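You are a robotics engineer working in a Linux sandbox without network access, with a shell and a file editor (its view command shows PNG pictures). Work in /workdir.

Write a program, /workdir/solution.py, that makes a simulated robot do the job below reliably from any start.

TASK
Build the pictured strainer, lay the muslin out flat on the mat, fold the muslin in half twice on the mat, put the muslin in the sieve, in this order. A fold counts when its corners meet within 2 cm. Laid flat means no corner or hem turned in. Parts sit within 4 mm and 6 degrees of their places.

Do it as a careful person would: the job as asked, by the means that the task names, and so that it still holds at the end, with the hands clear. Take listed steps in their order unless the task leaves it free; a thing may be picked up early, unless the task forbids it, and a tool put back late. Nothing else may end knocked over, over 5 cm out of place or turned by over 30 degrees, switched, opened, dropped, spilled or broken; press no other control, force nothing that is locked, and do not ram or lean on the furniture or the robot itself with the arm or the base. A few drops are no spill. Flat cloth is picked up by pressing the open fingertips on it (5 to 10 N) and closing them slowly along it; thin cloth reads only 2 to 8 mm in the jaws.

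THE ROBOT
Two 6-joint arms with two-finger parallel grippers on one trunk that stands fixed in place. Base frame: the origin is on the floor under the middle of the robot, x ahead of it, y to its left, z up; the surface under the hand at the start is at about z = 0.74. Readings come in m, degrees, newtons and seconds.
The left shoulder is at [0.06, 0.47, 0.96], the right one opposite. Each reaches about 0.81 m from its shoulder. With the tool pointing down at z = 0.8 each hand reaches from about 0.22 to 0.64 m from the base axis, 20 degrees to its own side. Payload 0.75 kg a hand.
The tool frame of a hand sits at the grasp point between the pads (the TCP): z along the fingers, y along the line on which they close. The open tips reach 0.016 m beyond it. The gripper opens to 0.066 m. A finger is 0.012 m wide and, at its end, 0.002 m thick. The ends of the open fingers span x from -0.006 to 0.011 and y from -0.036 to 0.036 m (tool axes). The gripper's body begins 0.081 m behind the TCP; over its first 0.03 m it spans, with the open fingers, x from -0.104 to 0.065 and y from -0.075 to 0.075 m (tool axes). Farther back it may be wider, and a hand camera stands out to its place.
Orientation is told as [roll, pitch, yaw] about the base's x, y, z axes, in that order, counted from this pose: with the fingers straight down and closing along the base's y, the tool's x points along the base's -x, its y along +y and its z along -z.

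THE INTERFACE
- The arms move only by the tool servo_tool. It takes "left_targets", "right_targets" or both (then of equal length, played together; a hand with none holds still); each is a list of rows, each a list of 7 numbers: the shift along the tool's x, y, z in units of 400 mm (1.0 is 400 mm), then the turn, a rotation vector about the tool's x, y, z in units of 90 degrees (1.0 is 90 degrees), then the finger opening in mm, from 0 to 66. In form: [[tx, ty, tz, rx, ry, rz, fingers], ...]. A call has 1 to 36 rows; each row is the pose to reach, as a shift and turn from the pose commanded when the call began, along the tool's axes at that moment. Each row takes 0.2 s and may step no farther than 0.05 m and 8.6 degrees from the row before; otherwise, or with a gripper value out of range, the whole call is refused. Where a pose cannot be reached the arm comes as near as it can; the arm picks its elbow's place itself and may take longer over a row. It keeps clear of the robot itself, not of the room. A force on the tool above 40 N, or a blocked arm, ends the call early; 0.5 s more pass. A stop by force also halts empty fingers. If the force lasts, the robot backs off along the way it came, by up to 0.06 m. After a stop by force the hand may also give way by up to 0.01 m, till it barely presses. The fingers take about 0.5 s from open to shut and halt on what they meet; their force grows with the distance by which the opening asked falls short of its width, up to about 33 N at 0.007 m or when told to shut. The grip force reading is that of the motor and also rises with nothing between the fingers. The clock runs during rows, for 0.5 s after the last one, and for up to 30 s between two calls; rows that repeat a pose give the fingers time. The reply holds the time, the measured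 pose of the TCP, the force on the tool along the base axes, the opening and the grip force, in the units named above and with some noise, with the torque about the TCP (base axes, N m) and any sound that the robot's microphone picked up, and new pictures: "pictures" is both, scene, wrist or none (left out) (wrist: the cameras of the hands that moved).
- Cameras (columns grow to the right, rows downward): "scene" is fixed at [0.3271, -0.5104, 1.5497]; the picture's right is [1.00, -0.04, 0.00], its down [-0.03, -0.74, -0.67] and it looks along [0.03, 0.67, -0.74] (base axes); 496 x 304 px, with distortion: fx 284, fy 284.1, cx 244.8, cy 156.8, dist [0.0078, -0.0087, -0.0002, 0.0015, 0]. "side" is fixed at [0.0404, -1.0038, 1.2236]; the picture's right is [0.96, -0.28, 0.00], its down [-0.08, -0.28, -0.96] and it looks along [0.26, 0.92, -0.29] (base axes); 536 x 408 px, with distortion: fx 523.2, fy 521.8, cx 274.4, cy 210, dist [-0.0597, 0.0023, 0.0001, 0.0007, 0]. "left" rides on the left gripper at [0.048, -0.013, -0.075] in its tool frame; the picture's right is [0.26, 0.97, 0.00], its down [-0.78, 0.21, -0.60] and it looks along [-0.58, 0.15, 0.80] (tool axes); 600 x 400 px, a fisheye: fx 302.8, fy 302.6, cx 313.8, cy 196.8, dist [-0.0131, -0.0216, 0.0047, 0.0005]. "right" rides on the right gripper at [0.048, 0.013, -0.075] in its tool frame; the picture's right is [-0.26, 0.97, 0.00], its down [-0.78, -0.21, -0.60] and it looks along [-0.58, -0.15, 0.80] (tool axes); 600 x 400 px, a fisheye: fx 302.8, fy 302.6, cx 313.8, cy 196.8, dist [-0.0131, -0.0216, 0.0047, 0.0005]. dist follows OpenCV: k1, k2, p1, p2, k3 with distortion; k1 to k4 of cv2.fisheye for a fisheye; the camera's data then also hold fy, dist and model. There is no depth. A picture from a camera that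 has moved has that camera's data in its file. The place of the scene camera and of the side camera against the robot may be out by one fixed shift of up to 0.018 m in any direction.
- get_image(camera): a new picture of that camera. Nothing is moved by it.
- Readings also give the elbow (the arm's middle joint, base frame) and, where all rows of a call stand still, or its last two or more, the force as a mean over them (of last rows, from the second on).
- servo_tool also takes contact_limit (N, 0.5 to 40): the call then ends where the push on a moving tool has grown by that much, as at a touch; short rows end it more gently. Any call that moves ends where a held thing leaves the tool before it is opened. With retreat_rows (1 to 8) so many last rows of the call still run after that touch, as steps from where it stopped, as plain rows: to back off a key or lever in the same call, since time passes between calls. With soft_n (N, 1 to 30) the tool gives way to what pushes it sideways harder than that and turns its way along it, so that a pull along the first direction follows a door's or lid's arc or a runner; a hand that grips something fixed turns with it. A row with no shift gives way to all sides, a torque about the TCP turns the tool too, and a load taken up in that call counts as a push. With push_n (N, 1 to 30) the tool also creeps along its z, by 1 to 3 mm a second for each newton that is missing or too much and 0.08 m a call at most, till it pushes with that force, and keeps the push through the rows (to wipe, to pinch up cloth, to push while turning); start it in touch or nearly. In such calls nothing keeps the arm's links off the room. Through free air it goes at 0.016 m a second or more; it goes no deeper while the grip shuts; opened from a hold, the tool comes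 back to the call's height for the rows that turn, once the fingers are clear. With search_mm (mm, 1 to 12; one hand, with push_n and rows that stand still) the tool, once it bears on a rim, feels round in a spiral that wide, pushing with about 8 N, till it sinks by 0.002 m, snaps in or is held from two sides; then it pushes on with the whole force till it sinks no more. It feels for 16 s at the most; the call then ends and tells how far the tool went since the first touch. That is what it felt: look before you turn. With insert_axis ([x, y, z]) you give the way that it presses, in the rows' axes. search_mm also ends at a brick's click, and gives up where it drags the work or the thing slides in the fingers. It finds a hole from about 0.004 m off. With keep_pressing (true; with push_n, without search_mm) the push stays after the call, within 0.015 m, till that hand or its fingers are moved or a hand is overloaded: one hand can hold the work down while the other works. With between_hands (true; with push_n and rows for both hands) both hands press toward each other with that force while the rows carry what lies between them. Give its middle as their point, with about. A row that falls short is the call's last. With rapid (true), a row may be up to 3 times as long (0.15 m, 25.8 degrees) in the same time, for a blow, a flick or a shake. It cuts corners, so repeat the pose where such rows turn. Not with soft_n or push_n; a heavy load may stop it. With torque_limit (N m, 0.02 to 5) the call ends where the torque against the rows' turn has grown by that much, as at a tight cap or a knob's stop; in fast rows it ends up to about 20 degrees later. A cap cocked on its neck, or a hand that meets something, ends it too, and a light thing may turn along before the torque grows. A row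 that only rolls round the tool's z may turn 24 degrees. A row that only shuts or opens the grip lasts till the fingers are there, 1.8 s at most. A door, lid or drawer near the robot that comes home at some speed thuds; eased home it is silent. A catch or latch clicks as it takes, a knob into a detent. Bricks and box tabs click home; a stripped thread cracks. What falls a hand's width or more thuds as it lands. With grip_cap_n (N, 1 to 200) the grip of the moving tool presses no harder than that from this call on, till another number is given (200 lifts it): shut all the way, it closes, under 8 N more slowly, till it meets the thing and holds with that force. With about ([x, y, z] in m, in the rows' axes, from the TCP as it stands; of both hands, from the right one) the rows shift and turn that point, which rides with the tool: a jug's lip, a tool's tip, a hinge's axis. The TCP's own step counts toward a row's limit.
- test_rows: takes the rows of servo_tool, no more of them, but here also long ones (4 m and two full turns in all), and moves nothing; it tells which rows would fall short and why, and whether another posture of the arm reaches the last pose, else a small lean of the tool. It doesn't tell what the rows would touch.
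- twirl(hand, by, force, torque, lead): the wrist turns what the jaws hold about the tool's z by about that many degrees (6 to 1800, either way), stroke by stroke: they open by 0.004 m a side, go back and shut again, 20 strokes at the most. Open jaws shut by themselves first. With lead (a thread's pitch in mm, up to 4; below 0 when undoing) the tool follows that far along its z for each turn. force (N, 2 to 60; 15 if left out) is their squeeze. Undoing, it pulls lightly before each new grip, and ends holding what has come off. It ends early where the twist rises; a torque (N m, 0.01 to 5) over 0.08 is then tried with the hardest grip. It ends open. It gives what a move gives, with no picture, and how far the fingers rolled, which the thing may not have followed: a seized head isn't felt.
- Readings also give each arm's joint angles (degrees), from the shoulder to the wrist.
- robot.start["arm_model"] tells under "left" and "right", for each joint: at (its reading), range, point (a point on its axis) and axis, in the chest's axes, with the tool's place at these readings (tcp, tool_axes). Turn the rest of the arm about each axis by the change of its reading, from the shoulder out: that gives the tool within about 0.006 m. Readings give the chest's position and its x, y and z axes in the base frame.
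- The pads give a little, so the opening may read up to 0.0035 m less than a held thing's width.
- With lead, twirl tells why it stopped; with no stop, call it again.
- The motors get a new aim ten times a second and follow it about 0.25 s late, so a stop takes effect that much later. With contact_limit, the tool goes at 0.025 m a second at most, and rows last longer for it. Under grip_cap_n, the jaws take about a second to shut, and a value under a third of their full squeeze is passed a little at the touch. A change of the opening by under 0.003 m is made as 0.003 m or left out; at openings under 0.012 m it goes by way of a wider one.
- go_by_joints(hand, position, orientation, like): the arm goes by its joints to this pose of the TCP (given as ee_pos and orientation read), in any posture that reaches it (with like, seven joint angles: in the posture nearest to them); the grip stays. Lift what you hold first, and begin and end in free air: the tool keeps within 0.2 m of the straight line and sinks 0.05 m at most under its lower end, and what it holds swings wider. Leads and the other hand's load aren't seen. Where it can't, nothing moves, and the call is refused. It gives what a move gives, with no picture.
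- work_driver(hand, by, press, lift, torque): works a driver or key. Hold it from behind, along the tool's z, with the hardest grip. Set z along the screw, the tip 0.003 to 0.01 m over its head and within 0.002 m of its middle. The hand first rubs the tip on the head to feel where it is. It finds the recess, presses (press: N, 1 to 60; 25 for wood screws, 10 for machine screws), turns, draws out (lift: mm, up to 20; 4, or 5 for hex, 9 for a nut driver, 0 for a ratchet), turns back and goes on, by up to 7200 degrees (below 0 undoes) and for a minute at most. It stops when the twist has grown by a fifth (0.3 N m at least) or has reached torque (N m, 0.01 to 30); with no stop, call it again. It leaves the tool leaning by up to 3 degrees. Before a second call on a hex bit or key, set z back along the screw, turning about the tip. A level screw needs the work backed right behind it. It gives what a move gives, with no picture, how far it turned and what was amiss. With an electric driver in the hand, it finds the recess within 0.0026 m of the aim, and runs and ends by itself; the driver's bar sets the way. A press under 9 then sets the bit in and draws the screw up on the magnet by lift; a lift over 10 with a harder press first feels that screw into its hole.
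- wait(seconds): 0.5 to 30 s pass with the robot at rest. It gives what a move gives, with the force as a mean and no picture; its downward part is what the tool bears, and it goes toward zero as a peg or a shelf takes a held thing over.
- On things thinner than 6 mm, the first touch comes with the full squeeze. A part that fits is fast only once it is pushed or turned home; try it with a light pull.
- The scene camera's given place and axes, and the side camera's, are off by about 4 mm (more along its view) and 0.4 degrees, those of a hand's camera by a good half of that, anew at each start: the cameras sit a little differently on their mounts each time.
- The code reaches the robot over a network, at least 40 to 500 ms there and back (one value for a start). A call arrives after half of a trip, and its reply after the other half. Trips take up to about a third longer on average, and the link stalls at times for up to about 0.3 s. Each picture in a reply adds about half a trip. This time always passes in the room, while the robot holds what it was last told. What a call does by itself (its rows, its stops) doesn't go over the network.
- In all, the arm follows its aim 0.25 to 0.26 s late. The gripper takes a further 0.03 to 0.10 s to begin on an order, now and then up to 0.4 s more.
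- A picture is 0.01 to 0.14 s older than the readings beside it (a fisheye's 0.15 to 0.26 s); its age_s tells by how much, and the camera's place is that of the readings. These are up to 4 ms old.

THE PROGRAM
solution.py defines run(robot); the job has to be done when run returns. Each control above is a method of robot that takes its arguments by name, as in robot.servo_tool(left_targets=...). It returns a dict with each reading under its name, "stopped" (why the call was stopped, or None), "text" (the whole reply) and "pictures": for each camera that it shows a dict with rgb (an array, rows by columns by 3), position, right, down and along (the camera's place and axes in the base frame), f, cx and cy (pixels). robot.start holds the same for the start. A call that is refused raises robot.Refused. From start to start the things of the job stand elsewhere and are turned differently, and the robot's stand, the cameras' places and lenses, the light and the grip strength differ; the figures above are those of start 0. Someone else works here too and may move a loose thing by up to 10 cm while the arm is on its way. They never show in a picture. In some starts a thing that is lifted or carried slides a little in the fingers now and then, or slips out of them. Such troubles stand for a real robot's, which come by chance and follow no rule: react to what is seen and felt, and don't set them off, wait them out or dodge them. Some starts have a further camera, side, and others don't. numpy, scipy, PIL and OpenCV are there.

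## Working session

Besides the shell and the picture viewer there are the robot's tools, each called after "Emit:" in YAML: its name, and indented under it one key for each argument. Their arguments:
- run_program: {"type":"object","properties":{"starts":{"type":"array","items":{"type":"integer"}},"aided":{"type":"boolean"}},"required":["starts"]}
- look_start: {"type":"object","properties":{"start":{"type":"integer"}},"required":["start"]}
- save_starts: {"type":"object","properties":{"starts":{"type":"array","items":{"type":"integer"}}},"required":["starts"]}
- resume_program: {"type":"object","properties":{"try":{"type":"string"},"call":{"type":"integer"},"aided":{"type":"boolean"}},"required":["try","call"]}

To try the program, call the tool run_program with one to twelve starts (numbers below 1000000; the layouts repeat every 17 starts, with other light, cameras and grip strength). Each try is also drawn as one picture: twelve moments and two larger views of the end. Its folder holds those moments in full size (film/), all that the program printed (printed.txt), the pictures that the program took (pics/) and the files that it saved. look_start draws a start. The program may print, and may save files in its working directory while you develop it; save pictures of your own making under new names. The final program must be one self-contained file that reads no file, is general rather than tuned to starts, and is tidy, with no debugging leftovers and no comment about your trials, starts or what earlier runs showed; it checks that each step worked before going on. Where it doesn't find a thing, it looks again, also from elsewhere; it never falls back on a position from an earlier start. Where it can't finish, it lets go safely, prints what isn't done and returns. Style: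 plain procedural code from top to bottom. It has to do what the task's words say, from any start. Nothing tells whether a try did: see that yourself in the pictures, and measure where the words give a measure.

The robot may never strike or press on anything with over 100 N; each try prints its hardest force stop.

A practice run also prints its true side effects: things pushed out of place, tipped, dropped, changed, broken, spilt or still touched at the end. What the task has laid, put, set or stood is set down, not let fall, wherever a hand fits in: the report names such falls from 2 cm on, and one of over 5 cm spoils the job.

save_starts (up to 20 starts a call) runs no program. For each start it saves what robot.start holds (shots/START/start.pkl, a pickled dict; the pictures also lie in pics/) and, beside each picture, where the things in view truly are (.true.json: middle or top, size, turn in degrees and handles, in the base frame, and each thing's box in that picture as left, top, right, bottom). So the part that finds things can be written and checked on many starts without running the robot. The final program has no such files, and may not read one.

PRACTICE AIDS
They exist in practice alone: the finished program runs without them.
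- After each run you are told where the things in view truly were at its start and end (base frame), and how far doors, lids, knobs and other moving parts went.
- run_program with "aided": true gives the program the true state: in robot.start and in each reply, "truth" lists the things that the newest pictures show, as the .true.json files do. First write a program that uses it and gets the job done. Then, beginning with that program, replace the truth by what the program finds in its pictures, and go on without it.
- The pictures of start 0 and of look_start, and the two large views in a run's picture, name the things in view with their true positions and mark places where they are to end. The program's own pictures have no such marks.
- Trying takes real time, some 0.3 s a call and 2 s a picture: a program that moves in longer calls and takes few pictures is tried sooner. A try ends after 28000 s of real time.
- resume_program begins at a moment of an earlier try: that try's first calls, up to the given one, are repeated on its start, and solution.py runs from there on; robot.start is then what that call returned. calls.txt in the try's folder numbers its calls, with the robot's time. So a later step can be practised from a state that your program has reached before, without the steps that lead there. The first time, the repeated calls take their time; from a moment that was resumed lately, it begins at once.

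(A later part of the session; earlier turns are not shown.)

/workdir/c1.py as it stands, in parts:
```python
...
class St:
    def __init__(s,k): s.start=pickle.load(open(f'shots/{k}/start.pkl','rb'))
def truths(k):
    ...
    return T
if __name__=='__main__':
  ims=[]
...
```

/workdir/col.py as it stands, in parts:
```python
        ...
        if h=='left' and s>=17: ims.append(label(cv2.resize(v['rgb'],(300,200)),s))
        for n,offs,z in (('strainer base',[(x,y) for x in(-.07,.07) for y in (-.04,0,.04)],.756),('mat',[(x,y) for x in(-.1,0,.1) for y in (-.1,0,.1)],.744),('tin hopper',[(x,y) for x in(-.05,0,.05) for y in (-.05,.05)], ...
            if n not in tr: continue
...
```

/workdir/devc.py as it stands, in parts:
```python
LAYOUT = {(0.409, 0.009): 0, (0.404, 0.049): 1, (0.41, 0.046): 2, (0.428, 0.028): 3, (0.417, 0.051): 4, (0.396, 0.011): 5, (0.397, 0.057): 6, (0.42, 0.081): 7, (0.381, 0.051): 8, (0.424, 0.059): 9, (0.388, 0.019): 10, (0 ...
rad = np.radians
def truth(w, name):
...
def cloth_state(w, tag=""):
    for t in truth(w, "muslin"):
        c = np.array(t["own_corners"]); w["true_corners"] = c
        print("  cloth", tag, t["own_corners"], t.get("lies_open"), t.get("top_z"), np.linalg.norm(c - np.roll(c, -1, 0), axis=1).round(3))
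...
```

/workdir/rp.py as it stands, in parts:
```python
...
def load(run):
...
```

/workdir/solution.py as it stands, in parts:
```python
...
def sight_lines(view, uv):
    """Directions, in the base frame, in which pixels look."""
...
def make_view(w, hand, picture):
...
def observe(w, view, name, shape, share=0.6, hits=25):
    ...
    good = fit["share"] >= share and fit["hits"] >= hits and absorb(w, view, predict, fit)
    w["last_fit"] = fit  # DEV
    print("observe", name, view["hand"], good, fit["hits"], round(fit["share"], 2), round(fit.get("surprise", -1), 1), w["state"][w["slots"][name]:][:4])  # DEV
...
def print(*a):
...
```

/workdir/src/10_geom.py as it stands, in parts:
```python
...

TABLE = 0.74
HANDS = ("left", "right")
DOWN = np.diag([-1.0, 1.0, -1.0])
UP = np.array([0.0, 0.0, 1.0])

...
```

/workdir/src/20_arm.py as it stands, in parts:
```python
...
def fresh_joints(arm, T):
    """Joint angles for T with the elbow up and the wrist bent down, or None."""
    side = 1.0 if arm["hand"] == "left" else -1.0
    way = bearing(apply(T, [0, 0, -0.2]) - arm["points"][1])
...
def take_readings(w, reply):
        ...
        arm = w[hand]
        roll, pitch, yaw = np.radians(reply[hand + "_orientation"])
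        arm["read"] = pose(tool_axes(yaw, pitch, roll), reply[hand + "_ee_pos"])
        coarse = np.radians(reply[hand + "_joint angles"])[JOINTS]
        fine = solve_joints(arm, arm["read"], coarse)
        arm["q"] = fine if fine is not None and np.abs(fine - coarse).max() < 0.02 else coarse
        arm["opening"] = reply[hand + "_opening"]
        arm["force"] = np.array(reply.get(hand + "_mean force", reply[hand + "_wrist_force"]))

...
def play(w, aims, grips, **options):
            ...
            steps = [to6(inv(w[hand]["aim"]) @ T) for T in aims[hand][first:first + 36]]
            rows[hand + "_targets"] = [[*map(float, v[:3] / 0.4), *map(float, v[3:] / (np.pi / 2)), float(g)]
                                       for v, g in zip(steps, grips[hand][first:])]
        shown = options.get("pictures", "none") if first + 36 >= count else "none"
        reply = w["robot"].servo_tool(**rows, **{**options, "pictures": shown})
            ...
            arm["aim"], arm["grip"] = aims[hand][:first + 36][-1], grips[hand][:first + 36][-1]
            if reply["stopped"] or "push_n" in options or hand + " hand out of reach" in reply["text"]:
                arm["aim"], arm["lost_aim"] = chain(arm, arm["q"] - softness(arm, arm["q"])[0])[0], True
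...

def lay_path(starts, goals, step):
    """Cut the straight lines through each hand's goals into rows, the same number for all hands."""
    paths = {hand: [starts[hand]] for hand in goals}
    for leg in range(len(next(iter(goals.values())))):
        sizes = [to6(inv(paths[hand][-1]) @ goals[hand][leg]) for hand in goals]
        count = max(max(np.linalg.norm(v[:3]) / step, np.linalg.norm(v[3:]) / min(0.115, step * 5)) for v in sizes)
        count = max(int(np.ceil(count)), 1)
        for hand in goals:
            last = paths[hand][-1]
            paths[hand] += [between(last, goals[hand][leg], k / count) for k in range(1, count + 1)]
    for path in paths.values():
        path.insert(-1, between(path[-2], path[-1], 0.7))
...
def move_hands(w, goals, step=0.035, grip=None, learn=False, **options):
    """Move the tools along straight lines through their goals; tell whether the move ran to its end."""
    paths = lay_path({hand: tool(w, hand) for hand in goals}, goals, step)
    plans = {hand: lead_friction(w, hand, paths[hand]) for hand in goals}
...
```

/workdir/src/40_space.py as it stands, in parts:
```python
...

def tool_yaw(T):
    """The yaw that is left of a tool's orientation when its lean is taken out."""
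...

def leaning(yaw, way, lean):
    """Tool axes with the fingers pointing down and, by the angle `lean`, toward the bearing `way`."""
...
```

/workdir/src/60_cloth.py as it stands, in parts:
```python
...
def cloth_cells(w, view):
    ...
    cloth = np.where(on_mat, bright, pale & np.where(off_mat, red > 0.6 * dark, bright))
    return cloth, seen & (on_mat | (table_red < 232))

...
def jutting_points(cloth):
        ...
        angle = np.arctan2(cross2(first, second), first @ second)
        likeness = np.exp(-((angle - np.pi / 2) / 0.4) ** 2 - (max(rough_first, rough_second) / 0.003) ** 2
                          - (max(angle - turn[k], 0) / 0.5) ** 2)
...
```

View /workdir/v/a.png

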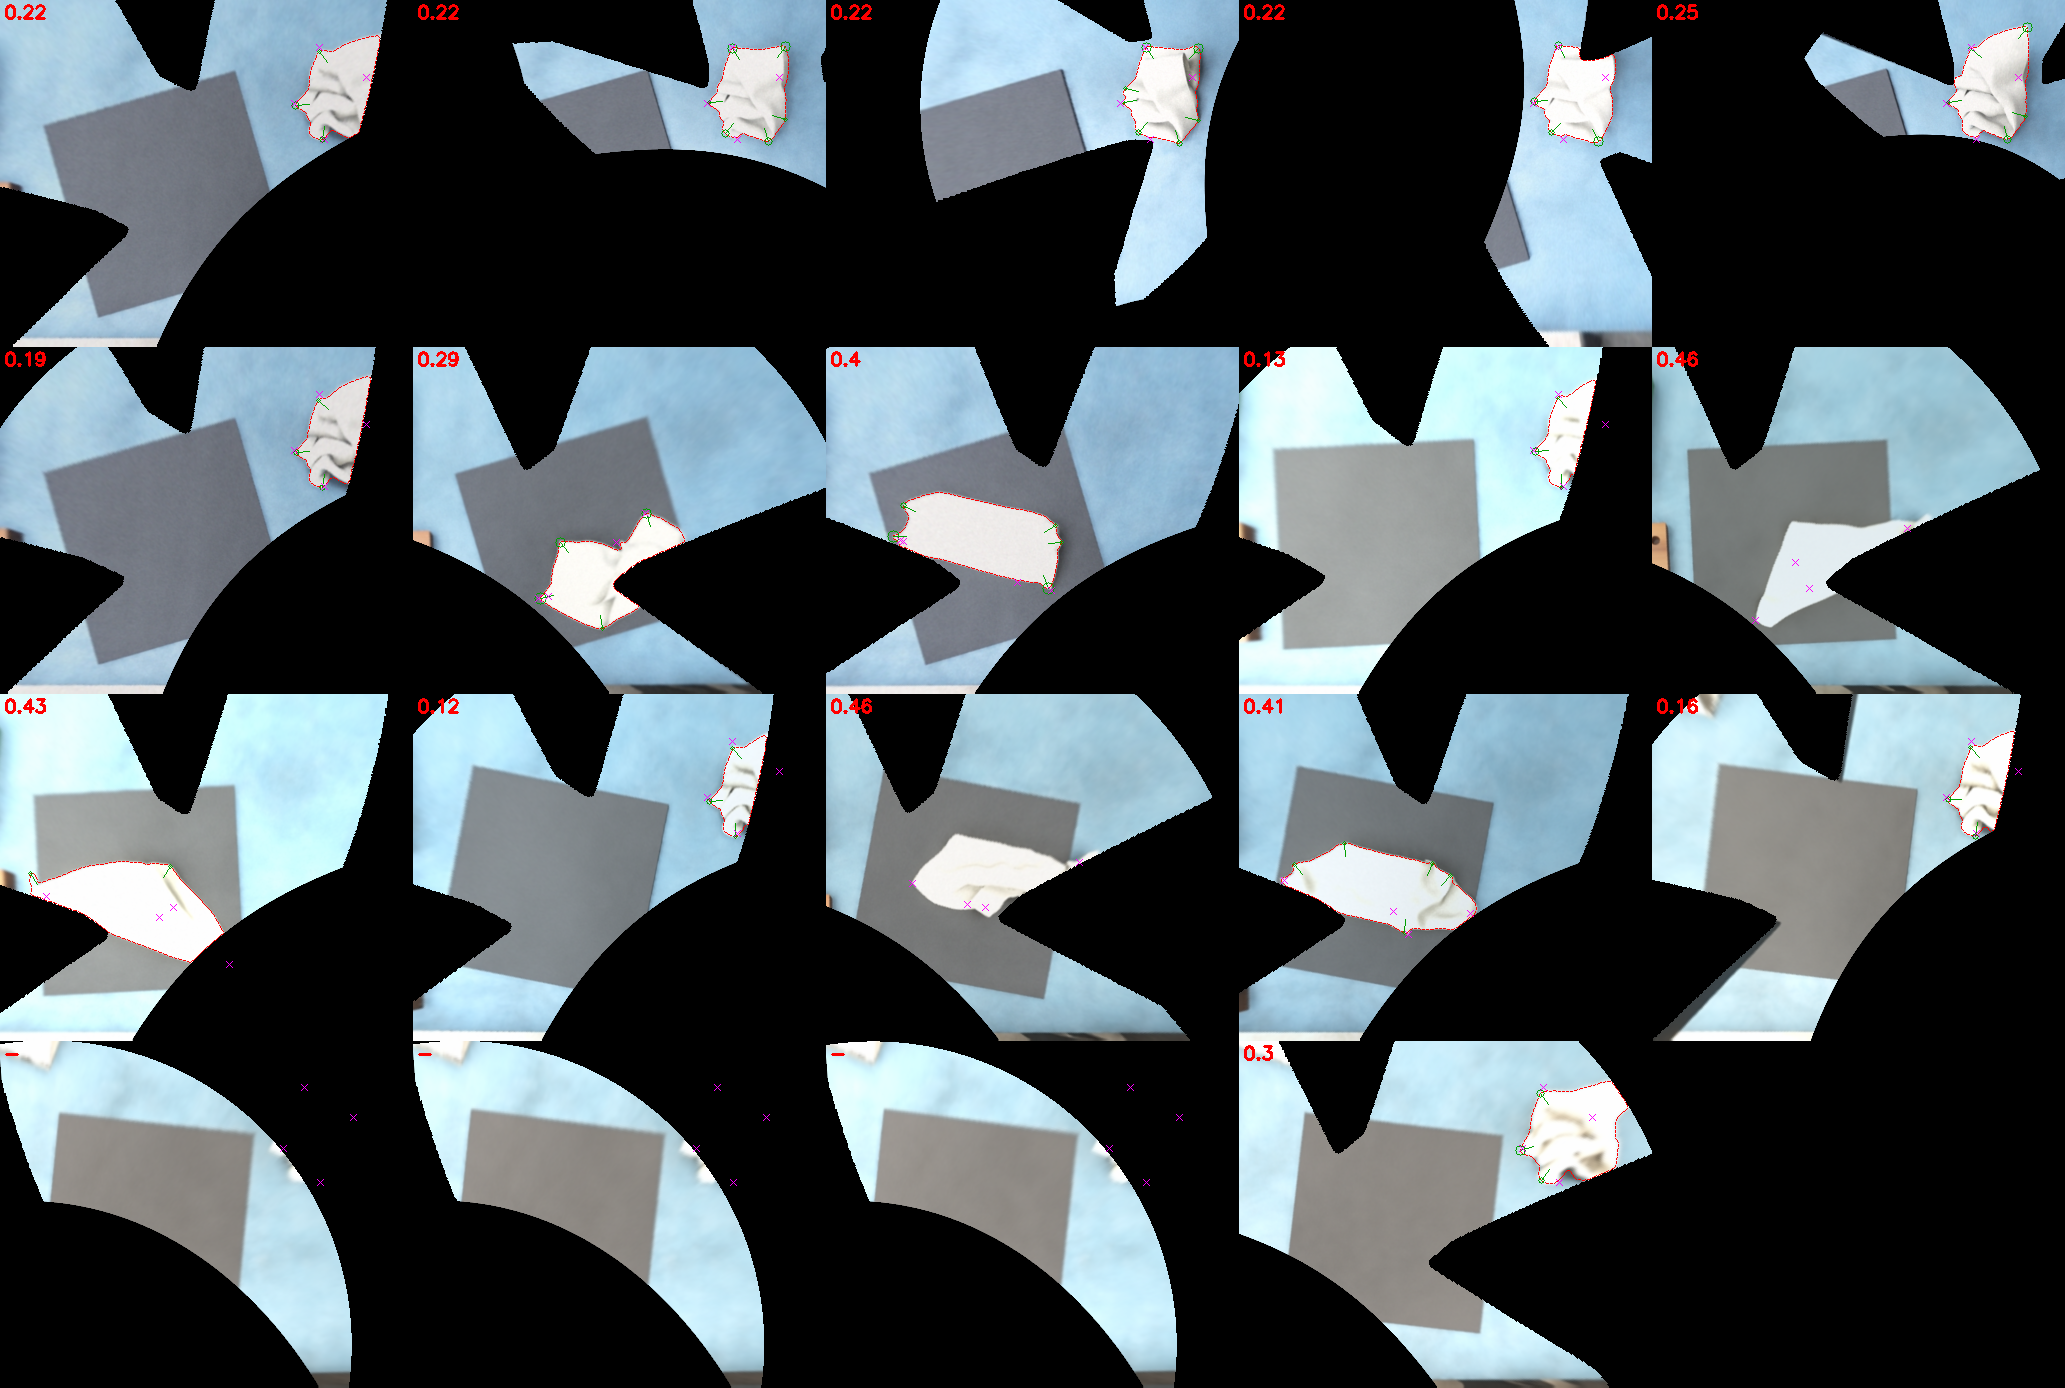

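```bash
cd /workdir && python3 - <<'EOF'
s=open('/workdir/src/60_cloth.py').read()
s=s.replace("return cloth, seen & (on_mat | (table_red < 232))","return cloth, seen & (on_mat | (table_red < 232) & (MAP_XY[..., 0] > TABLE_EDGE))")
open('/workdir/src/60_cloth.py','w').write(s)
s=open('/workdir/src/10_geom.py').read()
s=s.replace("TABLE = 0.74\n","TABLE, TABLE_EDGE = 0.74, 0.222\n").replace('HANDS = ("left", "right")\n','HANDS = ("left", "right")\nSIDES = {"left": 1.0, "right": -1.0}\n')
open('/workdir/src/10_geom.py','w').write(s)
s=open('/workdir/src/20_arm.py').read()
s=s.replace('side = 1.0 if arm["hand"] == "left" else -1.0','side = SIDES[arm["hand"]]')
s=s.replace('''    paths = {hand: [starts[hand]] for hand in goals}
    for leg in range(len(next(iter(goals.values())))):
        sizes = [to6(inv(paths[hand][-1]) @ goals[hand][leg]) for hand in goals]
        count = max(max(np.linalg.norm(v[:3]) / step, np.linalg.norm(v[3:]) / min(0.115, step * 5)) for v in sizes)
        count = max(int(np.ceil(count)), 1)
        for hand in goals:
            last = paths[hand][-1]
            paths[hand] += [between(last, goals[hand][leg], k / count) for k in range(1, count + 1)]
''','''    paths = {hand: [starts[hand]] for hand in goals}
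    for leg in range(len(next(iter(goals.values())))):
        ends = {hand: (paths[hand][-1], goals[hand][leg]) for hand in goals}
        count = max(max(np.linalg.norm(B[:3, 3] - A[:3, 3]) / step, turn_between(w[hand], A, B) / min(0.125, step * 6))
                    for hand, (A, B) in ends.items())
        count = max(int(np.ceil(count)), 1)
        for hand, (A, B) in ends.items():
            paths[hand] += [swung(w[hand], A, B, k / count) for k in range(1, count + 1)]
''').replace("def lay_path(starts, goals, step):",'''def split_turn(arm, T):
    """A tool's lean as a rotation vector, and its yaw counted from the way that the arm reaches out."""
    lean = unit(np.cross(-UP, T[:3, 2])) * np.arccos(np.clip(-T[2, 2], -1, 1))
    R, way = rot(-lean) @ T[:3, :3], bearing(apply(T, [0, 0, -0.2]) - arm["points"][1])
    return np.r_[lean[:2], way + wrap(np.arctan2(-R[0, 1], R[1, 1]) - way)]


def turn_between(arm, A, B):
    return np.linalg.norm(split_turn(arm, B) - split_turn(arm, A))


def swung(arm, A, B, share):
    """A pose on the way from A to B, turning the way round that the wrist allows."""
    turn = split_turn(arm, A) * (1 - share) + split_turn(arm, B) * share
    return pose(rot([turn[0], turn[1], 0.0]) @ tool_axes(turn[2]), A[:3, 3] + (B[:3, 3] - A[:3, 3]) * share)


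def lay_path(w, starts, goals, step):''').replace("paths = lay_path({hand","paths = lay_path(w, {hand")
open('/workdir/src/20_arm.py','w').write(s)
s=open('/workdir/src/40_space.py').read()
a=s.index('def tool_yaw');b=s.index('def leaning')
s=s[:a]+s[b:]
s+='''

def watch_pose(w, hand, target, turn, distance, least=0.0, ahead=0.3):
    """A pose that fits, from which the hand's camera looks down on the target as steeply as it can."""
    way = outward(w, hand, target)
    in_tool = w[hand]["mount"][:3, 3] + distance * np.array([-np.sin(ahead), 0.0, np.cos(ahead)])
    for lean in np.arange(least, 1.1, 0.07):
        R = rot(heading(way - np.pi / 2) * lean) @ tool_axes(way + turn, ahead)
        T = pose(R, np.asarray(target, float) - R @ in_tool)
        if fits(w, hand, T, 0.03):
            return T
    return None


def park(w, hand):
    return pose(tool_axes(-SIDES[hand] * 1.3, -0.2), [0.32, SIDES[hand] * 0.33, 1.05])


def watch(w, poses, **options):
    """Go to these poses with open fingers and take a view from each."""
    move_hands(w, {hand: [T] for hand, T in poses.items()}, step=0.042, grip=OPEN, pictures="wrist", **options)
    return [make_view(w, hand, w["reply"]["pictures"][hand]) for hand in poses]
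'''
open('/workdir/src/40_space.py','w').write(s)
EOF
cat > src/65_handle.py <<'EOF'


# ---------------------------------------------------------------- handling the muslin

PINCH_OPENING, PINCH_INSET = 36.0, 0.014


def surface_at(w, point):
    local = apply(inv(place_of(w, "mat")), point)
    return MAT_TOP if np.abs(local[:2]).max() < MAT_HALF else TABLE


def pinch_poses(w, hand, jut, inset=PINCH_INSET):
    """Poses for pinching the muslin at a point of its outline, best first, each with its cost."""
    middle = jut["point"] + inset * heading(jut["inward"])
    middle[2] = surface_at(w, middle) + 0.001
    way, options = outward(w, hand, middle), []
    for skew in np.radians([0, 15, -15, 30, -30, 45, -45]):
        for flip in (0, np.pi):
            yaw = way + wrap(jut["inward"] + skew + flip - np.pi / 2 - way)
            for lean in np.radians(np.arange(-50, 51, 10)):
                cost = (skew / 0.5) ** 2 + (lean / 0.6) ** 2 + 0.1 * (yaw - way) ** 2
                options.append((cost, raised(at_tip(tool_axes(yaw, lean), middle), 0.006 * abs(np.sin(lean)))))
    found = []
    for cost, T in sorted(options, key=lambda option: option[0]):
        if len(found) < 12 and fits(w, hand, T) and fits(w, hand, raised(T, 0.04)):
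            found.append((cost, T))
    return found


def pinch(w, poses):
    """Press the open fingertips on the muslin, close them along it and lift a little; tell which hands hold it."""
    move_hands(w, {hand: [raised(T, 0.16), raised(T, 0.012)] for hand, T in poses.items()}, grip=PINCH_OPENING, learn=True)
    move_hands(w, {hand: [raised(T, 0.001)] for hand, T in poses.items()}, step=0.006)
    for h, T in poses.items(): print('before', h, miss_of(w, h, T, TIP) * 1e3, np.degrees(split_turn(w[h], T)))  # DEV
    for openings in ([PINCH_OPENING] * 4, [*np.linspace(PINCH_OPENING, 0, 6)[1:], 0.0]):
        play(w, {hand: [w[hand]["aim"]] * len(openings) for hand in poses}, dict.fromkeys(poses, openings), push_n=6)
        for h, T in poses.items(): print('pressed', h, miss_of(w, h, T, TIP) * 1e3, w[h]['force'], w[h]['opening'])  # DEV
    for hand in poses:
        w[hand]["pinched_at"] = tip_of(tool(w, hand))
    move_hands(w, {hand: [raised(tool(w, hand), 0.035)] for hand in poses}, step=0.015)
    print('lifted', [w[h]['opening'] for h in poses])  # DEV
    return [hand for hand in poses if holds_cloth(w, hand)]


def holds_cloth(w, hand):
    return w[hand]["opening"] > 0.0007


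def let_go(w, hands, away=np.zeros(3)):
    """Open the fingers and draw them off the muslin."""
    play(w, {hand: [w[hand]["aim"]] * 3 for hand in hands}, dict.fromkeys(hands, [10.0, 16.0, 16.0]))
    move_hands(w, {hand: [shifted(tool(w, hand), away + UP * 0.004), shifted(tool(w, hand), away + UP * 0.17)]
                   for hand in hands})


def look_at_cloth(w, target):
    """Find the muslin near the target, with both cameras if both hands reach there."""
    views = []
    for turn, distance in ((1.75, 0.42), (0.2, 0.38), (-1.0, 0.38)):
        poses = {hand: watch_pose(w, hand, target, -SIDES[hand] * turn, distance, 0.3 if turn > 1 else 0.0) for hand in HANDS}
        if turn < 1 or target[1] < -0.15 or poses["left"] is None:
            poses["left"] = park(w, "left")
        if poses["right"] is None:
            poses["right"] = park(w, "right")
        new = watch(w, poses)
        for view in new:
            observe(w, view, "mat", mat_shape)
        views += new
        cloth = find_cloth(w, views)
        if cloth is not None and len(cloth["cut"]) < 8:
            break
        if cloth is not None:
            target = cloth["middle"]
    return cloth


def draw_out(w, cloth):
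    """Lift the muslin by one point of its outline, and lay it out lengthwise over the mat."""
    mat = place_of(w, "mat")[:3, 3]
    options = []
    for hand in HANDS:
        for jut in jutting_points(cloth):
            options += [(cost - jut["turn"] - jut["likeness"] + w["chance"].uniform(0, 0.5), hand, T)
                        for cost, T in pinch_poses(w, hand, jut)[:1]]
    _, hand, T = min(options, key=lambda option: option[0])
    other = HANDS[1 - HANDS.index(hand)]
    move(w, other, park(w, other))
    if not pinch(w, {hand: T}):
        return let_go(w, [hand])
    yaw, along = split_turn(w[hand], T)[2], np.array([0.0, SIDES[hand], 0.0])
    first = mat + [0.0, -0.04, 0.0]
    points = [tip_of(T) + UP * 0.25, first - 0.13 * along + UP * 0.35, first - 0.13 * along + UP * 0.27,
              first + 0.1 * along + UP * 0.05, first + 0.15 * along + UP * 0.008]
    move(w, hand, *[hold_pose(w, hand, point, yaw) for point in points], step=0.03)
    let_go(w, [hand], 0.015 * along)


def lay_poses(w, yaws, width, ahead, height):
    """Poses of both hands `width` apart over the mat, so far ahead of its middle and so high, or None."""
    mat = place_of(w, "mat")
    frame = upright(*mat[:3, 3], wrap(yaw_of(mat), np.pi / 2))
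    left = min(width / 2 - 0.008, 0.105)
    poses = {hand: hold_pose(w, hand, apply(frame, [ahead, left - (hand == "right") * width, height]), yaws[hand])
             for hand in HANDS}
    if any(T is None for T in poses.values()):
        return None
    for least in np.arange(0, 0.8, 0.1):
        if gap_between(*[arm_balls(w, hand, poses[hand]) for hand in HANDS]) > 0.012:
            return poses
        poses["right"] = hold_pose(w, "right", tip_of(poses["right"]), yaws["right"], least)
        if poses["right"] is None:
            break
    return None


def plan_spread(w, juts):
    """How both hands pinch these two points, and the yaws with which they lay the muslin down, or None."""
    square = wrap(yaw_of(place_of(w, "mat")), np.pi / 2) + np.pi / 2
    span = juts["left"]["point"] - juts["right"]["point"]
    swing, width = wrap(square - bearing(span)), np.linalg.norm(span) - 0.02
    options = {hand: [] for hand in HANDS}
    for hand in HANDS:
        for cost, T in pinch_poses(w, hand, juts[hand]):
            yaw = split_turn(w[hand], T)[2] + swing
            options[hand].append((cost, T, yaw + wrap(square - yaw, np.pi)))
    refused = set()
    for left, right in sorted(((a, b) for a in options["left"] for b in options["right"]), key=lambda p: p[0][0] + p[1][0]):
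        yaws = {"left": left[2], "right": right[2]}
        key = round(left[2], 2), round(right[2], 2)
        if key in refused or gap_between(arm_balls(w, "left", left[1]), arm_balls(w, "right", right[1])) < 0.015:
            continue
        if lay_poses(w, yaws, width, -0.115, 0.006) and lay_poses(w, yaws, width, 0.16, 0.28):
            return {"pinch": {"left": left[1], "right": right[1]}, "yaws": yaws, "width": width,
                    "cost": left[0] + right[0] + swing ** 2}
        refused.add(key)
    return None


def choose_spread(w, cloth):
    """The plan for the two points of the outline that are most like the ends of one hem, or None."""
    juts, pairs = jutting_points(cloth), []
    for left in juts:
        for right in juts:
            span = left["point"] - right["point"]
            length = np.linalg.norm(span)
            if length > 0.15 and span[1] > -0.05:
                aside = cross2(unit(span), cloth["outline"] - right["point"][:2])
                hem = min(aside.max(), -aside.min()) < 0.02 and abs(length - SIDE) < 0.025
                score = (left["likeness"] + right["likeness"] + 0.3 * (left["turn"] + right["turn"])
                         + 3 * hem * min(left["likeness"], right["likeness"]) - ((length - SIDE) / 0.05) ** 2)
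                pairs.append((score + w["chance"].uniform(0, 0.2), {"left": left, "right": right}, hem))
    best = None
    for score, pair, hem in sorted(pairs, key=lambda pair: -pair[0]):
        if best is not None and score < best["score"]:
            break
        plan = plan_spread(w, pair)
        if plan is not None and (best is None or score - 0.2 * plan["cost"] > best["score"]):
            best = dict(plan, score=score - 0.2 * plan["cost"], pair=pair,
                        hem=hem and min(jut["likeness"] for jut in pair.values()) > 0.3)
    return best


def hands_apart(w):
    return np.linalg.norm(tip_of(tool(w, "left")) - tip_of(tool(w, "right")))


def spread_out(w, plan):
    """Lift the muslin with both hands, draw it taut, and lay it down by trailing it toward the robot."""
    holding = pinch(w, plan["pinch"])
    if len(holding) < 2:
        move_hands(w, {hand: [raised(plan["pinch"][hand], 0.006)] for hand in HANDS}, step=0.015)
        return let_go(w, HANDS)
    yaws, width = plan["yaws"], np.linalg.norm(w["left"]["pinched_at"] - w["right"]["pinched_at"]) - 0.01
    top = 0.265 if plan["hem"] else 0.3
    hanging = lay_poses(w, yaws, width, 0.16, top)
    move_hands(w, {hand: [raised(plan["pinch"][hand], 0.17), hanging[hand]] for hand in HANDS}, step=0.03, pictures="scene")
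    cloth_state(w, "hanging")  # DEV
    along, lags = unit(tip_of(hanging["left"]) - tip_of(hanging["right"])), []
    for extra in np.arange(0.012, 0.2, 0.012):
        move_hands(w, {hand: [shifted(hanging[hand], SIDES[hand] * along * extra / 2)] for hand in HANDS}, step=0.006)
        lags.append(width + extra - hands_apart(w))
        print("stretch", round(width + extra, 4), round(lags[-1] * 1e3, 1), w["left"]["force"], w["right"]["force"], w["left"]["opening"], w["right"]["opening"])  # DEV
        if lags[-1] > 0.009 or hands_apart(w) > 1.4 * SIDE or not all(holds_cloth(w, hand) for hand in HANDS):
            break
    width = hands_apart(w) - 0.004
    w["robot"].get_image(camera="side" if "side" in w["robot"].start["pictures"] else "scene")  # DEV
    stations = [lay_poses(w, yaws, width, ahead, height)
                for ahead, height in ((0.16, top), (0.12, 0.19), (-0.05, 0.045), (-0.115, 0.006))]
    move_hands(w, {hand: [poses[hand] for poses in stations if poses] for hand in HANDS}, step=0.02, pictures="scene")
    cloth_state(w, "down")  # DEV
    let_go(w, HANDS, -0.015 * heading(wrap(yaw_of(place_of(w, "mat")), np.pi / 2)))
EOF
cat >> devc.py <<'EOF'

def show_map(w, views, cloth, tr=(), box=(.18, .7, -.36, .26)):
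    col = np.zeros(MAP_XY.shape[:2] + (3,)); n = np.zeros(MAP_XY.shape[:2])
    for v in views:
        c, s = overhead(v, .745); col += c * s[..., None]; n += s
    im = np.ascontiguousarray((col / np.maximum(n, 1)[..., None]).clip(0, 255).astype(np.uint8))
    P = lambda p: tuple(np.round((np.asarray(p[:2]) - MAP_START) / CELL).astype(int)[::-1].tolist())
    if cloth:
        for p in cloth['outline']: cv2.circle(im, P(p), 0, (255, 0, 0))
        for j in jutting_points(cloth):
            cv2.line(im, P(j['point']), P(j['point'] + .02 * heading(j['inward'])), (0, 160, 0), 1); cv2.circle(im, P(j['point']), int(2 + 6 * j['likeness']), (0, 160, 0), 1)
    for t in tr:
        if t['name'] == 'muslin':
            for c in t['own_corners']: cv2.drawMarker(im, P(c), (255, 0, 255), cv2.MARKER_TILTED_CROSS, 7)
    w["_map"] = (im, P, box, "%.2f" % cloth['share'] if cloth else '-')
def save_map(w, marks=(), text=""):
    im, P, box, t = w.pop("_map"); im = im.copy()
    for p in marks: cv2.circle(im, P(p), 10, (0, 0, 255), 2)
    a, b = P([box[0], box[2]]), P([box[1], box[3]])
    im = np.ascontiguousarray(im[a[1]:b[1], a[0]:b[0]][::-1, ::-1]); cv2.putText(im, "%d: %s %s" % (len(_LOG), t, text), (4, 18), 0, .55, (255, 0, 0), 2)
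    cv2.imwrite("map_%03d.png" % len(_LOG), im[..., ::-1])
_find_cloth = find_cloth
def find_cloth(w, views):
    c = _find_cloth(w, views); show_map(w, views, c, w["reply"].get("truth", [])); return c
_pinch = pinch
def pinch(w, poses, *a, **k):
    if "_map" in w: save_map(w, [tip_of(T) for T in poses.values()])
    r = _pinch(w, poses, *a, **k); cloth_state(w, "pinched"); return r
def checkpoint(w, tag):
    print("checkpoint", tag); _pickle.dump({k: v for k, v in w.items() if k not in ("robot", "reply", "_map", "last_fit")}, open("ck_%03d.pkl" % len(_LOG), "wb"))
def aided_start(robot):
    w = new_world(robot); w["chance"] = np.random.default_rng(int(robot.start["left_ee_pos"][0] * 1e4)); w["true_corners"] = None
    mat, base = truth(w, "mat")[0], truth(w, "strainer base")[0]; w["var"] = LAYOUT[tuple(mat["centre"][:2])]
    for hand in HANDS: reset_aim(w, hand)
    assume(w, "mat", upright(*mat["centre"][:2], .744, wrap(rad(mat["yaw"]), np.pi / 2)), .0004, .0004, .005)
    w["blocks"]["strainer"] = (upright(*base["centre"][:2], .868, rad(base["yaw"])), .122, .096)
    w["blocks"]["sieve"] = (upright(*base["centre"][:2], .892, rad(base["yaw"])), .088, .088)
    m = place_of(w, "mat")[:3, 3]
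    for v in watch(w, {h: watch_pose(w, h, m, SIDES[h] * .6, .33, .45) for h in HANDS}): observe(w, v, "mat", mat_shape)
    for v in watch(w, {h: watch_pose(w, h, m, -SIDES[h] * 1.75, .4, .3) for h in HANDS}): observe(w, v, "mat", mat_shape)
    return w
EOF
cat > t5.py <<'EOF'

def run(robot):
    w = aided_start(robot); m = place_of(w, "mat")[:3, 3]
    target = np.array([.52, -.22, MAT_TOP])
    for k in range(5):
        checkpoint(w, k)
        cloth = look_at_cloth(w, target); cloth_state(w, "seen %.2f" % cloth["share"])
        if k == 4: break
        plan = choose_spread(w, cloth) if cloth["middle"][1] > -.15 else None
        if plan: print("plan", plan["score"], plan["hem"], plan["width"], np.degrees(list(plan["yaws"].values()))); spread_out(w, plan)
        else: draw_out(w, cloth)
        target = m + [0, -.03, 0] if cloth_state(w).mean(0)[1] > -.15 else cloth["middle"]
    save_map(w)
EOF
cat > fake.py <<'EOF'
"""a kinematic stand-in for the robot, to catch slips in the code before a real try"""
import sys,pickle,numpy as np,cv2,os,json,glob
src=open('/workdir/solution.py').read();G={};exec(compile(src,'solution.py','exec'),G);globals().update({k:v for k,v in G.items() if k not in('print','__builtins__')})
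from c1 import truths
class Fake:
    class Refused(Exception): pass
    def __init__(s,k,poly):
        s.start=pickle.load(open(f'/workdir/shots/{k}/start.pkl','rb'));s.T=truths(k);s.start['truth']=[t for v in s.T.values() for t in v]
        s.w=new_world(s);s.aim={h:s.w[h]['read'] for h in HANDS};s.op={h:.066 for h in HANDS};s.t=0;s.polys=poly;s.n=0;s.q={h:s.w[h]['q'] for h in HANDS}
    def pic(s,h):
        p=dict(s.start['pictures'][h]);p['camera']=s.pose[h]@s.w[h]['mount'];uv=np.stack(np.indices((400,600))[::-1],-1).astype(float)
        d=sight_lines(p,uv);o=p['camera'][:3,3];P=o+d*((.744-o[2])/np.minimum(d[...,2],-1e-3))[...,None]
        m=s.T['mat'][0];L=apply(inv(upright(*m['centre'],np.radians(m['yaw']))),P);im=np.zeros((400,600,3),np.uint8)+np.uint8([150,190,215]);im[np.abs(L[...,:2]).max(2)<.15]=110
        poly=np.array(s.polys[min(s.n,len(s.polys)-1)]);poly=poly+(m['centre'][:2] if s.n else 0)
        im[(cross2(np.roll(poly,-1,0)-poly,P[...,None,:2]-poly)>0).all(2)]=245;p['rgb']=im;del p['camera'];return p
    def reply(s,hands=(),pictures='none'):
        r={'t':s.t,'stopped':None,'text':'','truth':s.start['truth']};s.pose={}
        for h in HANDS:
            q=solve_joints(s.w[h],s.aim[h],s.q[h])
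            if q is None: q=s.q[h];r['text']+=h+' hand out of reach'
            if ((q<s.w[h]['range'][:,0])|(q>s.w[h]['range'][:,1])).any(): print('JOINT LIMIT',h,np.degrees(q))
            s.q[h]=q;q=q+softness(s.w[h],q)[0];T=s.pose[h]=chain(s.w[h],q)[0];R=T[:3,:3]@DOWN
            r.update({h+'_ee_pos':T[:3,3],h+'_orientation':np.degrees([np.arctan2(R[2,1],R[2,2]),-np.arcsin(R[2,0]),np.arctan2(R[1,0],R[0,0])]),h+'_joint angles':np.insert(np.degrees(q),2,0),h+'_opening':s.op[h],h+'_wrist_force':[0,0,0]})
        r['pictures']={h:s.pic(h) for h in hands} if pictures in('wrist','both') else {}
        return r
    def go_by_joints(s,hand,position,orientation,like):
        r,p,y=np.radians(orientation);s.aim[hand]=pose(tool_axes(y,p,r),position);s.t+=1;return s.reply()
    def get_image(s,camera): return {'pictures':{camera:s.pic(camera)} if camera in HANDS else {}}
    def wait(s,seconds): return s.reply()
    def servo_tool(s,pictures='none',**k):
        hs=[h for h in HANDS if h+'_targets' in k];A={h:s.aim[h] for h in hs};was=min(s.op.values())
        for i in range(len(k[hs[0]+'_targets'])):
            for h in hs:
                r=np.array(k[h+'_targets'][i]);T=A[h]@from6(np.r_[r[:3]*.4,r[3:6]*np.pi/2]);d=to6(inv(s.aim[h])@T)
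                assert np.linalg.norm(d[:3])<.05*(1+2*k.get('rapid',0)) and np.linalg.norm(d[3:])<.15*(1+2*k.get('rapid',0)),d
                s.aim[h]=T;s.op[h]=max(r[6]/1e3,.0016);q=solve_joints(s.w[h],T,s.q[h]);s.q[h]=s.q[h] if q is None else q
            B={h:arm_balls(s.w,h,s.aim[h]) for h in HANDS};g=gap_between(*B.values())
            b=s.T['strainer base'][0];rl=room_left(B['left'],[(upright(*b['centre'][:2],.868,np.radians(b['yaw'])),.122,.096),(upright(*b['centre'][:2],.892,np.radians(b['yaw'])),.088,.088)])
            if g<0 or rl<0: print('CLASH call',len(G['_LOG']),'row',i,'hands %.3f strainer %.3f'%(g,rl))
            s.t+=.2
        if was<.003 and min(s.op.values())>.003: s.n+=1
        s.t+=.7;return s.reply(hs,pictures)
POLY=[[[.5,-.29],[.62,-.3],[.63,-.22],[.54,-.18],[.49,-.23]],[[0,-.19],[.06,.03],[0,.12],[-.04,.04]],[[-.12,-.14],[.1,-.12],[.13,.11],[-.12,.1]],[[-.12,-.13],[.12,-.13],[.12,.11],[-.12,.11]]]
if __name__=='__main__':
    os.makedirs('/tmp/fk',exist_ok=True);os.chdir('/tmp/fk')
    for k in map(int,sys.argv[1:]):
        G['_LOG'].clear();G['_OUT'].clear();print('start',k);G['run'](Fake(k,POLY))
EOF
sed -i "s#pickle.load(open(f'shots#pickle.load(open(f'/workdir/shots#" c1.py
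./mk t5.py && time python3 fake.py 0 6 12 2 && grep -v "stretch\|cloth\|pressed" /tmp/fk/log.txt | cut -c1-170
```

```text
start 0
CLASH call 3 row 6 hands -0.000 strainer 0.196
CLASH call 3 row 7 hands -0.014 strainer 0.199
CLASH call 3 row 8 hands -0.027 strainer 0.204
CLASH call 3 row 9 hands -0.038 strainer 0.208
CLASH call 3 row 10 hands -0.046 strainer 0.212
CLASH call 3 row 11 hands -0.051 strainer 0.217
CLASH call 3 row 12 hands -0.054 strainer 0.221
CLASH call 3 row 13 hands -0.055 strainer 0.226
CLASH call 3 row 14 hands -0.053 strainer 0.230
CLASH call 3 row 15 hands -0.049 strainer 0.235
CLASH call 3 row 16 hands -0.042 strainer 0.240
CLASH call 3 row 17 hands -0.034 strainer 0.243
CLASH call 3 row 18 hands -0.036 strainer 0.235
CLASH call 3 row 19 hands -0.028 strainer 0.238
CLASH call 3 row 20 hands -0.024 strainer 0.239
CLASH call 3 row 21 hands -0.024 strainer 0.239
CLASH call 3 row 22 hands -0.017 strainer 0.242
CLASH call 4 row 0 hands -0.010 strainer 0.245
CLASH call 39 row 27 hands -0.007 strainer 0.257
CLASH call 39 row 28 hands -0.013 strainer 0.261
CLASH call 39 row 29 hands -0.017 strainer 0.264
CLASH call 39 row 30 hands -0.017 strainer 0.267
CLASH call 39 row 31 hands -0.025 strainer 0.259
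CLASH call 39 row 32 hands -0.020 strainer 0.260
CLASH call 39 row 33 hands -0.018 strainer 0.261
CLASH call 39 row 34 hands -0.018 strainer 0.261
CLASH call 39 row 35 hands -0.012 strainer 0.265
CLASH call 40 row 0 hands -0.004 strainer 0.268
CLASH call 40 row 1 hands -0.011 strainer 0.264
CLASH call 40 row 2 hands -0.016 strainer 0.259
CLASH call 40 row 3 hands -0.018 strainer 0.255
CLASH call 40 row 4 hands -0.017 strainer 0.250
CLASH call 40 row 5 hands -0.012 strainer 0.245
CLASH call 40 row 6 hands -0.005 strainer 0.240
CLASH call 40 row 9 hands -0.000 strainer 0.226
CLASH call 62 row 27 hands -0.007 strainer 0.256
CLASH call 62 row 28 hands -0.012 strainer 0.259
CLASH call 62 row 29 hands -0.015 strainer 0.262
CLASH call 62 row 30 hands -0.013 strainer 0.265
CLASH call 62 row 31 hands -0.009 strainer 0.268
CLASH call 62 row 32 hands -0.005 strainer 0.270
CLASH call 62 row 33 hands -0.003 strainer 0.271
CLASH call 62 row 34 hands -0.003 strainer 0.271
CLASH call 62 row 35 hands -0.007 strainer 0.263
CLASH call 63 row 0 hands -0.014 strainer 0.260
CLASH call 63 row 1 hands -0.025 strainer 0.257
CLASH call 63 row 2 hands -0.033 strainer 0.255
CLASH call 63 row 3 hands -0.037 strainer 0.251
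CLASH call 63 row 4 hands -0.036 strainer 0.247
CLASH call 63 row 5 hands -0.031 strainer 0.243
CLASH call 63 row 6 hands -0.027 strainer 0.239
CLASH call 63 row 7 hands -0.026 strainer 0.235
CLASH call 63 row 8 hands -0.021 strainer 0.232
CLASH call 63 row 9 hands -0.014 strainer 0.228
CLASH call 63 row 10 hands -0.005 strainer 0.223
CLASH call 63 row 15 hands -0.002 strainer 0.206
CLASH call 63 row 16 hands -0.005 strainer 0.203
CLASH call 63 row 17 hands -0.008 strainer 0.199
CLASH call 63 row 18 hands -0.009 strainer 0.196
CLASH call 63 row 19 hands -0.010 strainer 0.193
CLASH call 63 row 20 hands -0.011 strainer 0.190
CLASH call 63 row 21 hands -0.010 strainer 0.186
CLASH call 63 row 22 hands -0.009 strainer 0.183
CLASH call 63 row 23 hands -0.007 strainer 0.180
CLASH call 63 row 24 hands -0.004 strainer 0.177
CLASH call 85 row 31 hands -0.003 strainer 0.254
CLASH call 85 row 32 hands -0.007 strainer 0.257
CLASH call 85 row 33 hands -0.010 strainer 0.261
CLASH call 85 row 34 hands -0.011 strainer 0.264
CLASH call 85 row 35 hands -0.010 strainer 0.267
CLASH call 86 row 0 hands -0.008 strainer 0.269
CLASH call 86 row 1 hands -0.005 strainer 0.270
CLASH call 86 row 2 hands -0.004 strainer 0.271
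CLASH call 86 row 3 hands -0.004 strainer 0.271
CLASH call 86 row 4 hands -0.008 strainer 0.264
wall 5 cpu 5   cloth seen 0.98 [[0.544, -0.183, 0.741], [0.49, -0.228, 0.741], [0.584, -0.291, 0.767], [0.629, -0.221, 0.741]] 0.22 0.789 [0.07  0.116 0.087 0.093]
start 6
CLASH call 3 row 7 hands -0.013 strainer 0.175
CLASH call 3 row 8 hands -0.025 strainer 0.179
CLASH call 3 row 9 hands -0.035 strainer 0.184
CLASH call 3 row 10 hands -0.041 strainer 0.188
CLASH call 3 row 11 hands -0.046 strainer 0.193
CLASH call 3 row 12 hands -0.048 strainer 0.198
CLASH call 3 row 13 hands -0.048 strainer 0.202
CLASH call 3 row 14 hands -0.046 strainer 0.207
CLASH call 3 row 15 hands -0.043 strainer 0.212
CLASH call 3 row 16 hands -0.037 strainer 0.216
CLASH call 3 row 17 hands -0.033 strainer 0.221
CLASH call 3 row 18 hands -0.031 strainer 0.215
CLASH call 3 row 19 hands -0.023 strainer 0.218
CLASH call 3 row 20 hands -0.022 strainer 0.220
CLASH call 3 row 21 hands -0.022 strainer 0.220
CLASH call 3 row 22 hands -0.014 strainer 0.222
CLASH call 4 row 0 hands -0.005 strainer 0.225
CLASH call 39 row 28 hands -0.005 strainer 0.224
CLASH call 39 row 29 hands -0.011 strainer 0.228
CLASH call 39 row 30 hands -0.016 strainer 0.232
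CLASH call 39 row 31 hands -0.019 strainer 0.237
CLASH call 39 row 32 hands -0.026 strainer 0.230
CLASH call 39 row 33 hands -0.024 strainer 0.234
CLASH call 39 row 34 hands -0.020 strainer 0.238
CLASH call 39 row 35 hands -0.016 strainer 0.241
CLASH call 40 row 0 hands -0.016 strainer 0.242
CLASH call 40 row 1 hands -0.016 strainer 0.242
CLASH call 40 row 2 hands -0.006 strainer 0.243
CLASH call 41 row 0 hands -0.001 strainer 0.241
CLASH call 62 row 11 hands -0.003 strainer 0.251
CLASH call 62 row 12 hands -0.003 strainer 0.251
CLASH call 62 row 13 hands -0.004 strainer 0.243
CLASH call 84 row 10 hands -0.001 strainer 0.248
CLASH call 84 row 11 hands -0.004 strainer 0.252
CLASH call 84 row 12 hands -0.004 strainer 0.252
CLASH call 84 row 13 hands -0.005 strainer 0.243
wall 5 cpu 5   cloth seen 0.98 [[0.544, -0.183, 0.741], [0.49, -0.228, 0.741], [0.584, -0.291, 0.767], [0.629, -0.221, 0.741]] 0.22 0.789 [0.07  0.116 0.087 0.093]
start 12
CLASH call 3 row 6 hands -0.002 strainer 0.195
CLASH call 3 row 7 hands -0.018 strainer 0.199
CLASH call 3 row 8 hands -0.031 strainer 0.202
CLASH call 3 row 9 hands -0.041 strainer 0.207
CLASH call 3 row 10 hands -0.048 strainer 0.211
CLASH call 3 row 11 hands -0.051 strainer 0.215
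CLASH call 3 row 12 hands -0.050 strainer 0.220
CLASH call 3 row 13 hands -0.049 strainer 0.224
CLASH call 3 row 14 hands -0.049 strainer 0.229
CLASH call 3 row 15 hands -0.051 strainer 0.234
CLASH call 3 row 16 hands -0.045 strainer 0.238
CLASH call 3 row 17 hands -0.045 strainer 0.243
CLASH call 3 row 18 hands -0.040 strainer 0.247
CLASH call 3 row 19 hands -0.044 strainer 0.240
CLASH call 3 row 20 hands -0.041 strainer 0.241
CLASH call 3 row 21 hands -0.041 strainer 0.241
CLASH call 3 row 22 hands -0.033 strainer 0.244
CLASH call 4 row 0 hands -0.025 strainer 0.246
CLASH call 39 row 26 hands -0.002 strainer 0.252
CLASH call 39 row 27 hands -0.012 strainer 0.256
CLASH call 39 row 28 hands -0.021 strainer 0.259
CLASH call 39 row 29 hands -0.027 strainer 0.263
CLASH call 39 row 30 hands -0.029 strainer 0.267
CLASH call 39 row 31 hands -0.028 strainer 0.270
CLASH call 39 row 32 hands -0.025 strainer 0.272
CLASH call 39 row 33 hands -0.023 strainer 0.273
CLASH call 39 row 34 hands -0.023 strainer 0.273
CLASH call 39 row 35 hands -0.028 strainer 0.265
CLASH call 40 row 0 hands -0.020 strainer 0.269
CLASH call 40 row 1 hands -0.009 strainer 0.240
CLASH call 40 row 2 hands -0.000 strainer 0.201
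CLASH call 61 row 9 hands -0.005 strainer 0.244
CLASH call 61 row 10 hands -0.010 strainer 0.253
CLASH call 61 row 11 hands -0.015 strainer 0.263
CLASH call 61 row 12 hands -0.018 strainer 0.269
CLASH call 61 row 13 hands -0.019 strainer 0.271
CLASH call 61 row 14 hands -0.019 strainer 0.271
CLASH call 61 row 15 hands -0.023 strainer 0.264
CLASH call 62 row 0 hands -0.015 strainer 0.267
CLASH call 62 row 1 hands -0.005 strainer 0.237
CLASH call 83 row 9 hands -0.006 strainer 0.245
CLASH call 83 row 10 hands -0.011 strainer 0.254
CLASH call 83 row 11 hands -0.017 strainer 0.263
CLASH call 83 row 12 hands -0.020 strainer 0.270
CLASH call 83 row 13 hands -0.021 strainer 0.272
CLASH call 83 row 14 hands -0.021 strainer 0.272
CLASH call 83 row 15 hands -0.025 strainer 0.264
wall 5 cpu 5   cloth seen 0.98 [[0.544, -0.183, 0.741], [0.49, -0.228, 0.741], [0.584, -0.291, 0.767], [0.629, -0.221, 0.741]] 0.22 0.789 [0.07  0.116 0.087 0.093]
start 2
CLASH call 3 row 6 hands -0.000 strainer 0.206
CLASH call 3 row 7 hands -0.015 strainer 0.209
CLASH call 3 row 8 hands -0.027 strainer 0.214
CLASH call 3 row 9 hands -0.038 strainer 0.218
CLASH call 3 row 10 hands -0.045 strainer 0.223
CLASH call 3 row 11 hands -0.050 strainer 0.227
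CLASH call 3 row 12 hands -0.052 strainer 0.232
CLASH call 3 row 13 hands -0.052 strainer 0.236
CLASH call 3 row 14 hands -0.051 strainer 0.241
CLASH call 3 row 15 hands -0.048 strainer 0.245
CLASH call 3 row 16 hands -0.043 strainer 0.250
CLASH call 3 row 17 hands -0.037 strainer 0.255
CLASH call 3 row 18 hands -0.028 strainer 0.259
CLASH call 3 row 19 hands -0.030 strainer 0.253
CLASH call 3 row 20 hands -0.026 strainer 0.254
CLASH call 3 row 21 hands -0.026 strainer 0.254
CLASH call 3 row 22 hands -0.019 strainer 0.256
CLASH call 4 row 0 hands -0.011 strainer 0.257
CLASH call 39 row 28 hands -0.001 strainer 0.235
CLASH call 39 row 29 hands -0.010 strainer 0.239
CLASH call 39 row 30 hands -0.017 strainer 0.244
CLASH call 39 row 31 hands -0.023 strainer 0.248
CLASH call 39 row 32 hands -0.028 strainer 0.252
CLASH call 39 row 33 hands -0.031 strainer 0.257
CLASH call 39 row 34 hands -0.032 strainer 0.261
CLASH call 39 row 35 hands -0.030 strainer 0.265
CLASH call 40 row 0 hands -0.026 strainer 0.270
CLASH call 40 row 1 hands -0.022 strainer 0.273
CLASH call 40 row 2 hands -0.020 strainer 0.274
CLASH call 40 row 3 hands -0.020 strainer 0.274
CLASH call 40 row 4 hands -0.013 strainer 0.277
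CLASH call 41 row 0 hands -0.008 strainer 0.274
CLASH call 41 row 1 hands -0.000 strainer 0.247
CLASH call 63 row 9 hands -0.000 strainer 0.224
CLASH call 63 row 10 hands -0.005 strainer 0.236
CLASH call 63 row 11 hands -0.010 strainer 0.249
CLASH call 63 row 12 hands -0.013 strainer 0.261
CLASH call 63 row 13 hands -0.015 strainer 0.269
CLASH call 63 row 14 hands -0.016 strainer 0.273
CLASH call 63 row 15 hands -0.016 strainer 0.273
CLASH call 63 row 16 hands -0.008 strainer 0.275
CLASH call 64 row 0 hands -0.000 strainer 0.277
CLASH call 85 row 9 hands -0.005 strainer 0.224
CLASH call 85 row 10 hands -0.009 strainer 0.236
CLASH call 85 row 11 hands -0.013 strainer 0.249
CLASH call 85 row 12 hands -0.015 strainer 0.261
CLASH call 85 row 13 hands -0.016 strainer 0.270
CLASH call 85 row 14 hands -0.016 strainer 0.273
CLASH call 85 row 15 hands -0.016 strainer 0.273
CLASH call 85 row 16 hands -0.010 strainer 0.276
wall 5 cpu 5   cloth seen 0.98 [[0.544, -0.183, 0.741], [0.49, -0.228, 0.741], [0.584, -0.291, 0.767], [0.629, -0.221, 0.741]] 0.22 0.789 [0.07  0.116 0.087 0.093]
[  3   6.9] observe mat left True 64 1.0 0.0 [ 0.41    0.046   0.744  -0.3316]
[  3   6.9] observe mat right True 74 1.0 0.0 [ 0.41    0.046   0.744  -0.3317]
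[  4  12.2] observe mat left True 85 0.99 0.0 [ 0.41    0.046   0.744  -0.3317]
[  4  12.2] observe mat right True 79 1.0 0.0 [ 0.41    0.046   0.744  -0.3316]
[  4  12.2] checkpoint 0
[  5  15.9] observe mat left True 88 1.0 3.0 [ 0.4101  0.0459  0.744  -0.3314]
[  5  15.9] observe mat right True 119 0.99 3.0 [ 0.4101  0.046   0.744  -0.3309]
[  8  24.6] before right [-0.0072 -0.0024  0.98  ] [ 0.     -0.     38.3422]
[ 11  30.1] lifted [0.0016]
[ 15  44.7] checkpoint 1
[ 16  48.8] observe mat left True 86 0.99 0.6 [ 0.4101  0.046   0.744  -0.331 ]
[ 16  48.8] observe mat right True 102 0.98 0.4 [ 0.4101  0.046   0.744  -0.3308]
[ 16  48.8] plan 0.6668 False 0.1945 [-108.9533 -108.9533]
[ 18  56.8] before left [ 0.0005 -0.0006  1.002 ] [  0.      -0.     -98.2259]
[ 18  56.8] before right [0.0082 0.003  1.024 ] [ 0.     -0.     -4.3913]
[ 21  62.3] lifted [0.0016, 0.0016]
[ 39 100.8] checkpoint 2
[ 41 110.4] observe mat left True 80 0.94 0.2 [ 0.4101  0.046   0.744  -0.3309]
[ 41 110.4] observe mat right True 81 0.94 0.3 [ 0.4101  0.046   0.744  -0.3307]
[ 41 110.4] plan 5.1063 True 0.2134 [-108.9494   71.0506]
[ 43 116.0] before left [ 0.0004 -0.0008  1.0017] [   0.       -0.     -133.5875]
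[ 43 116.0] before right [0.0008 0.0019 1.0038] [  0.      -0.     138.0787]
[ 46 121.5] lifted [0.0016, 0.0016]
[ 63 157.5] checkpoint 3
[ 64 161.6] observe mat left True 81 0.95 0.1 [ 0.4101  0.046   0.744  -0.3308]
[ 64 161.6] observe mat right True 80 0.96 0.1 [ 0.4102  0.046   0.744  -0.3307]
[ 64 161.6] plan 5.4308 True 0.2143 [-108.9487   71.0513]
[ 66 167.2] before left [-0.0008  0.0011  0.9973] [   0.       -0.     -134.6486]
[ 66 167.2] before right [0.0012 0.002  1.0045] [  0.      -0.     135.3889]
[ 69 172.7] lifted [0.0016, 0.0016]
[ 85 206.6] checkpoint 4
[ 86 210.7] observe mat left True 82 0.94 0.1 [ 0.4102  0.046   0.744  -0.3308]
[ 86 210.7] observe mat right True 81 0.96 0.1 [ 0.4102  0.046   0.744  -0.3307]
real	0m21.055s
user	0m20.490s
sys	0m0.651s
```

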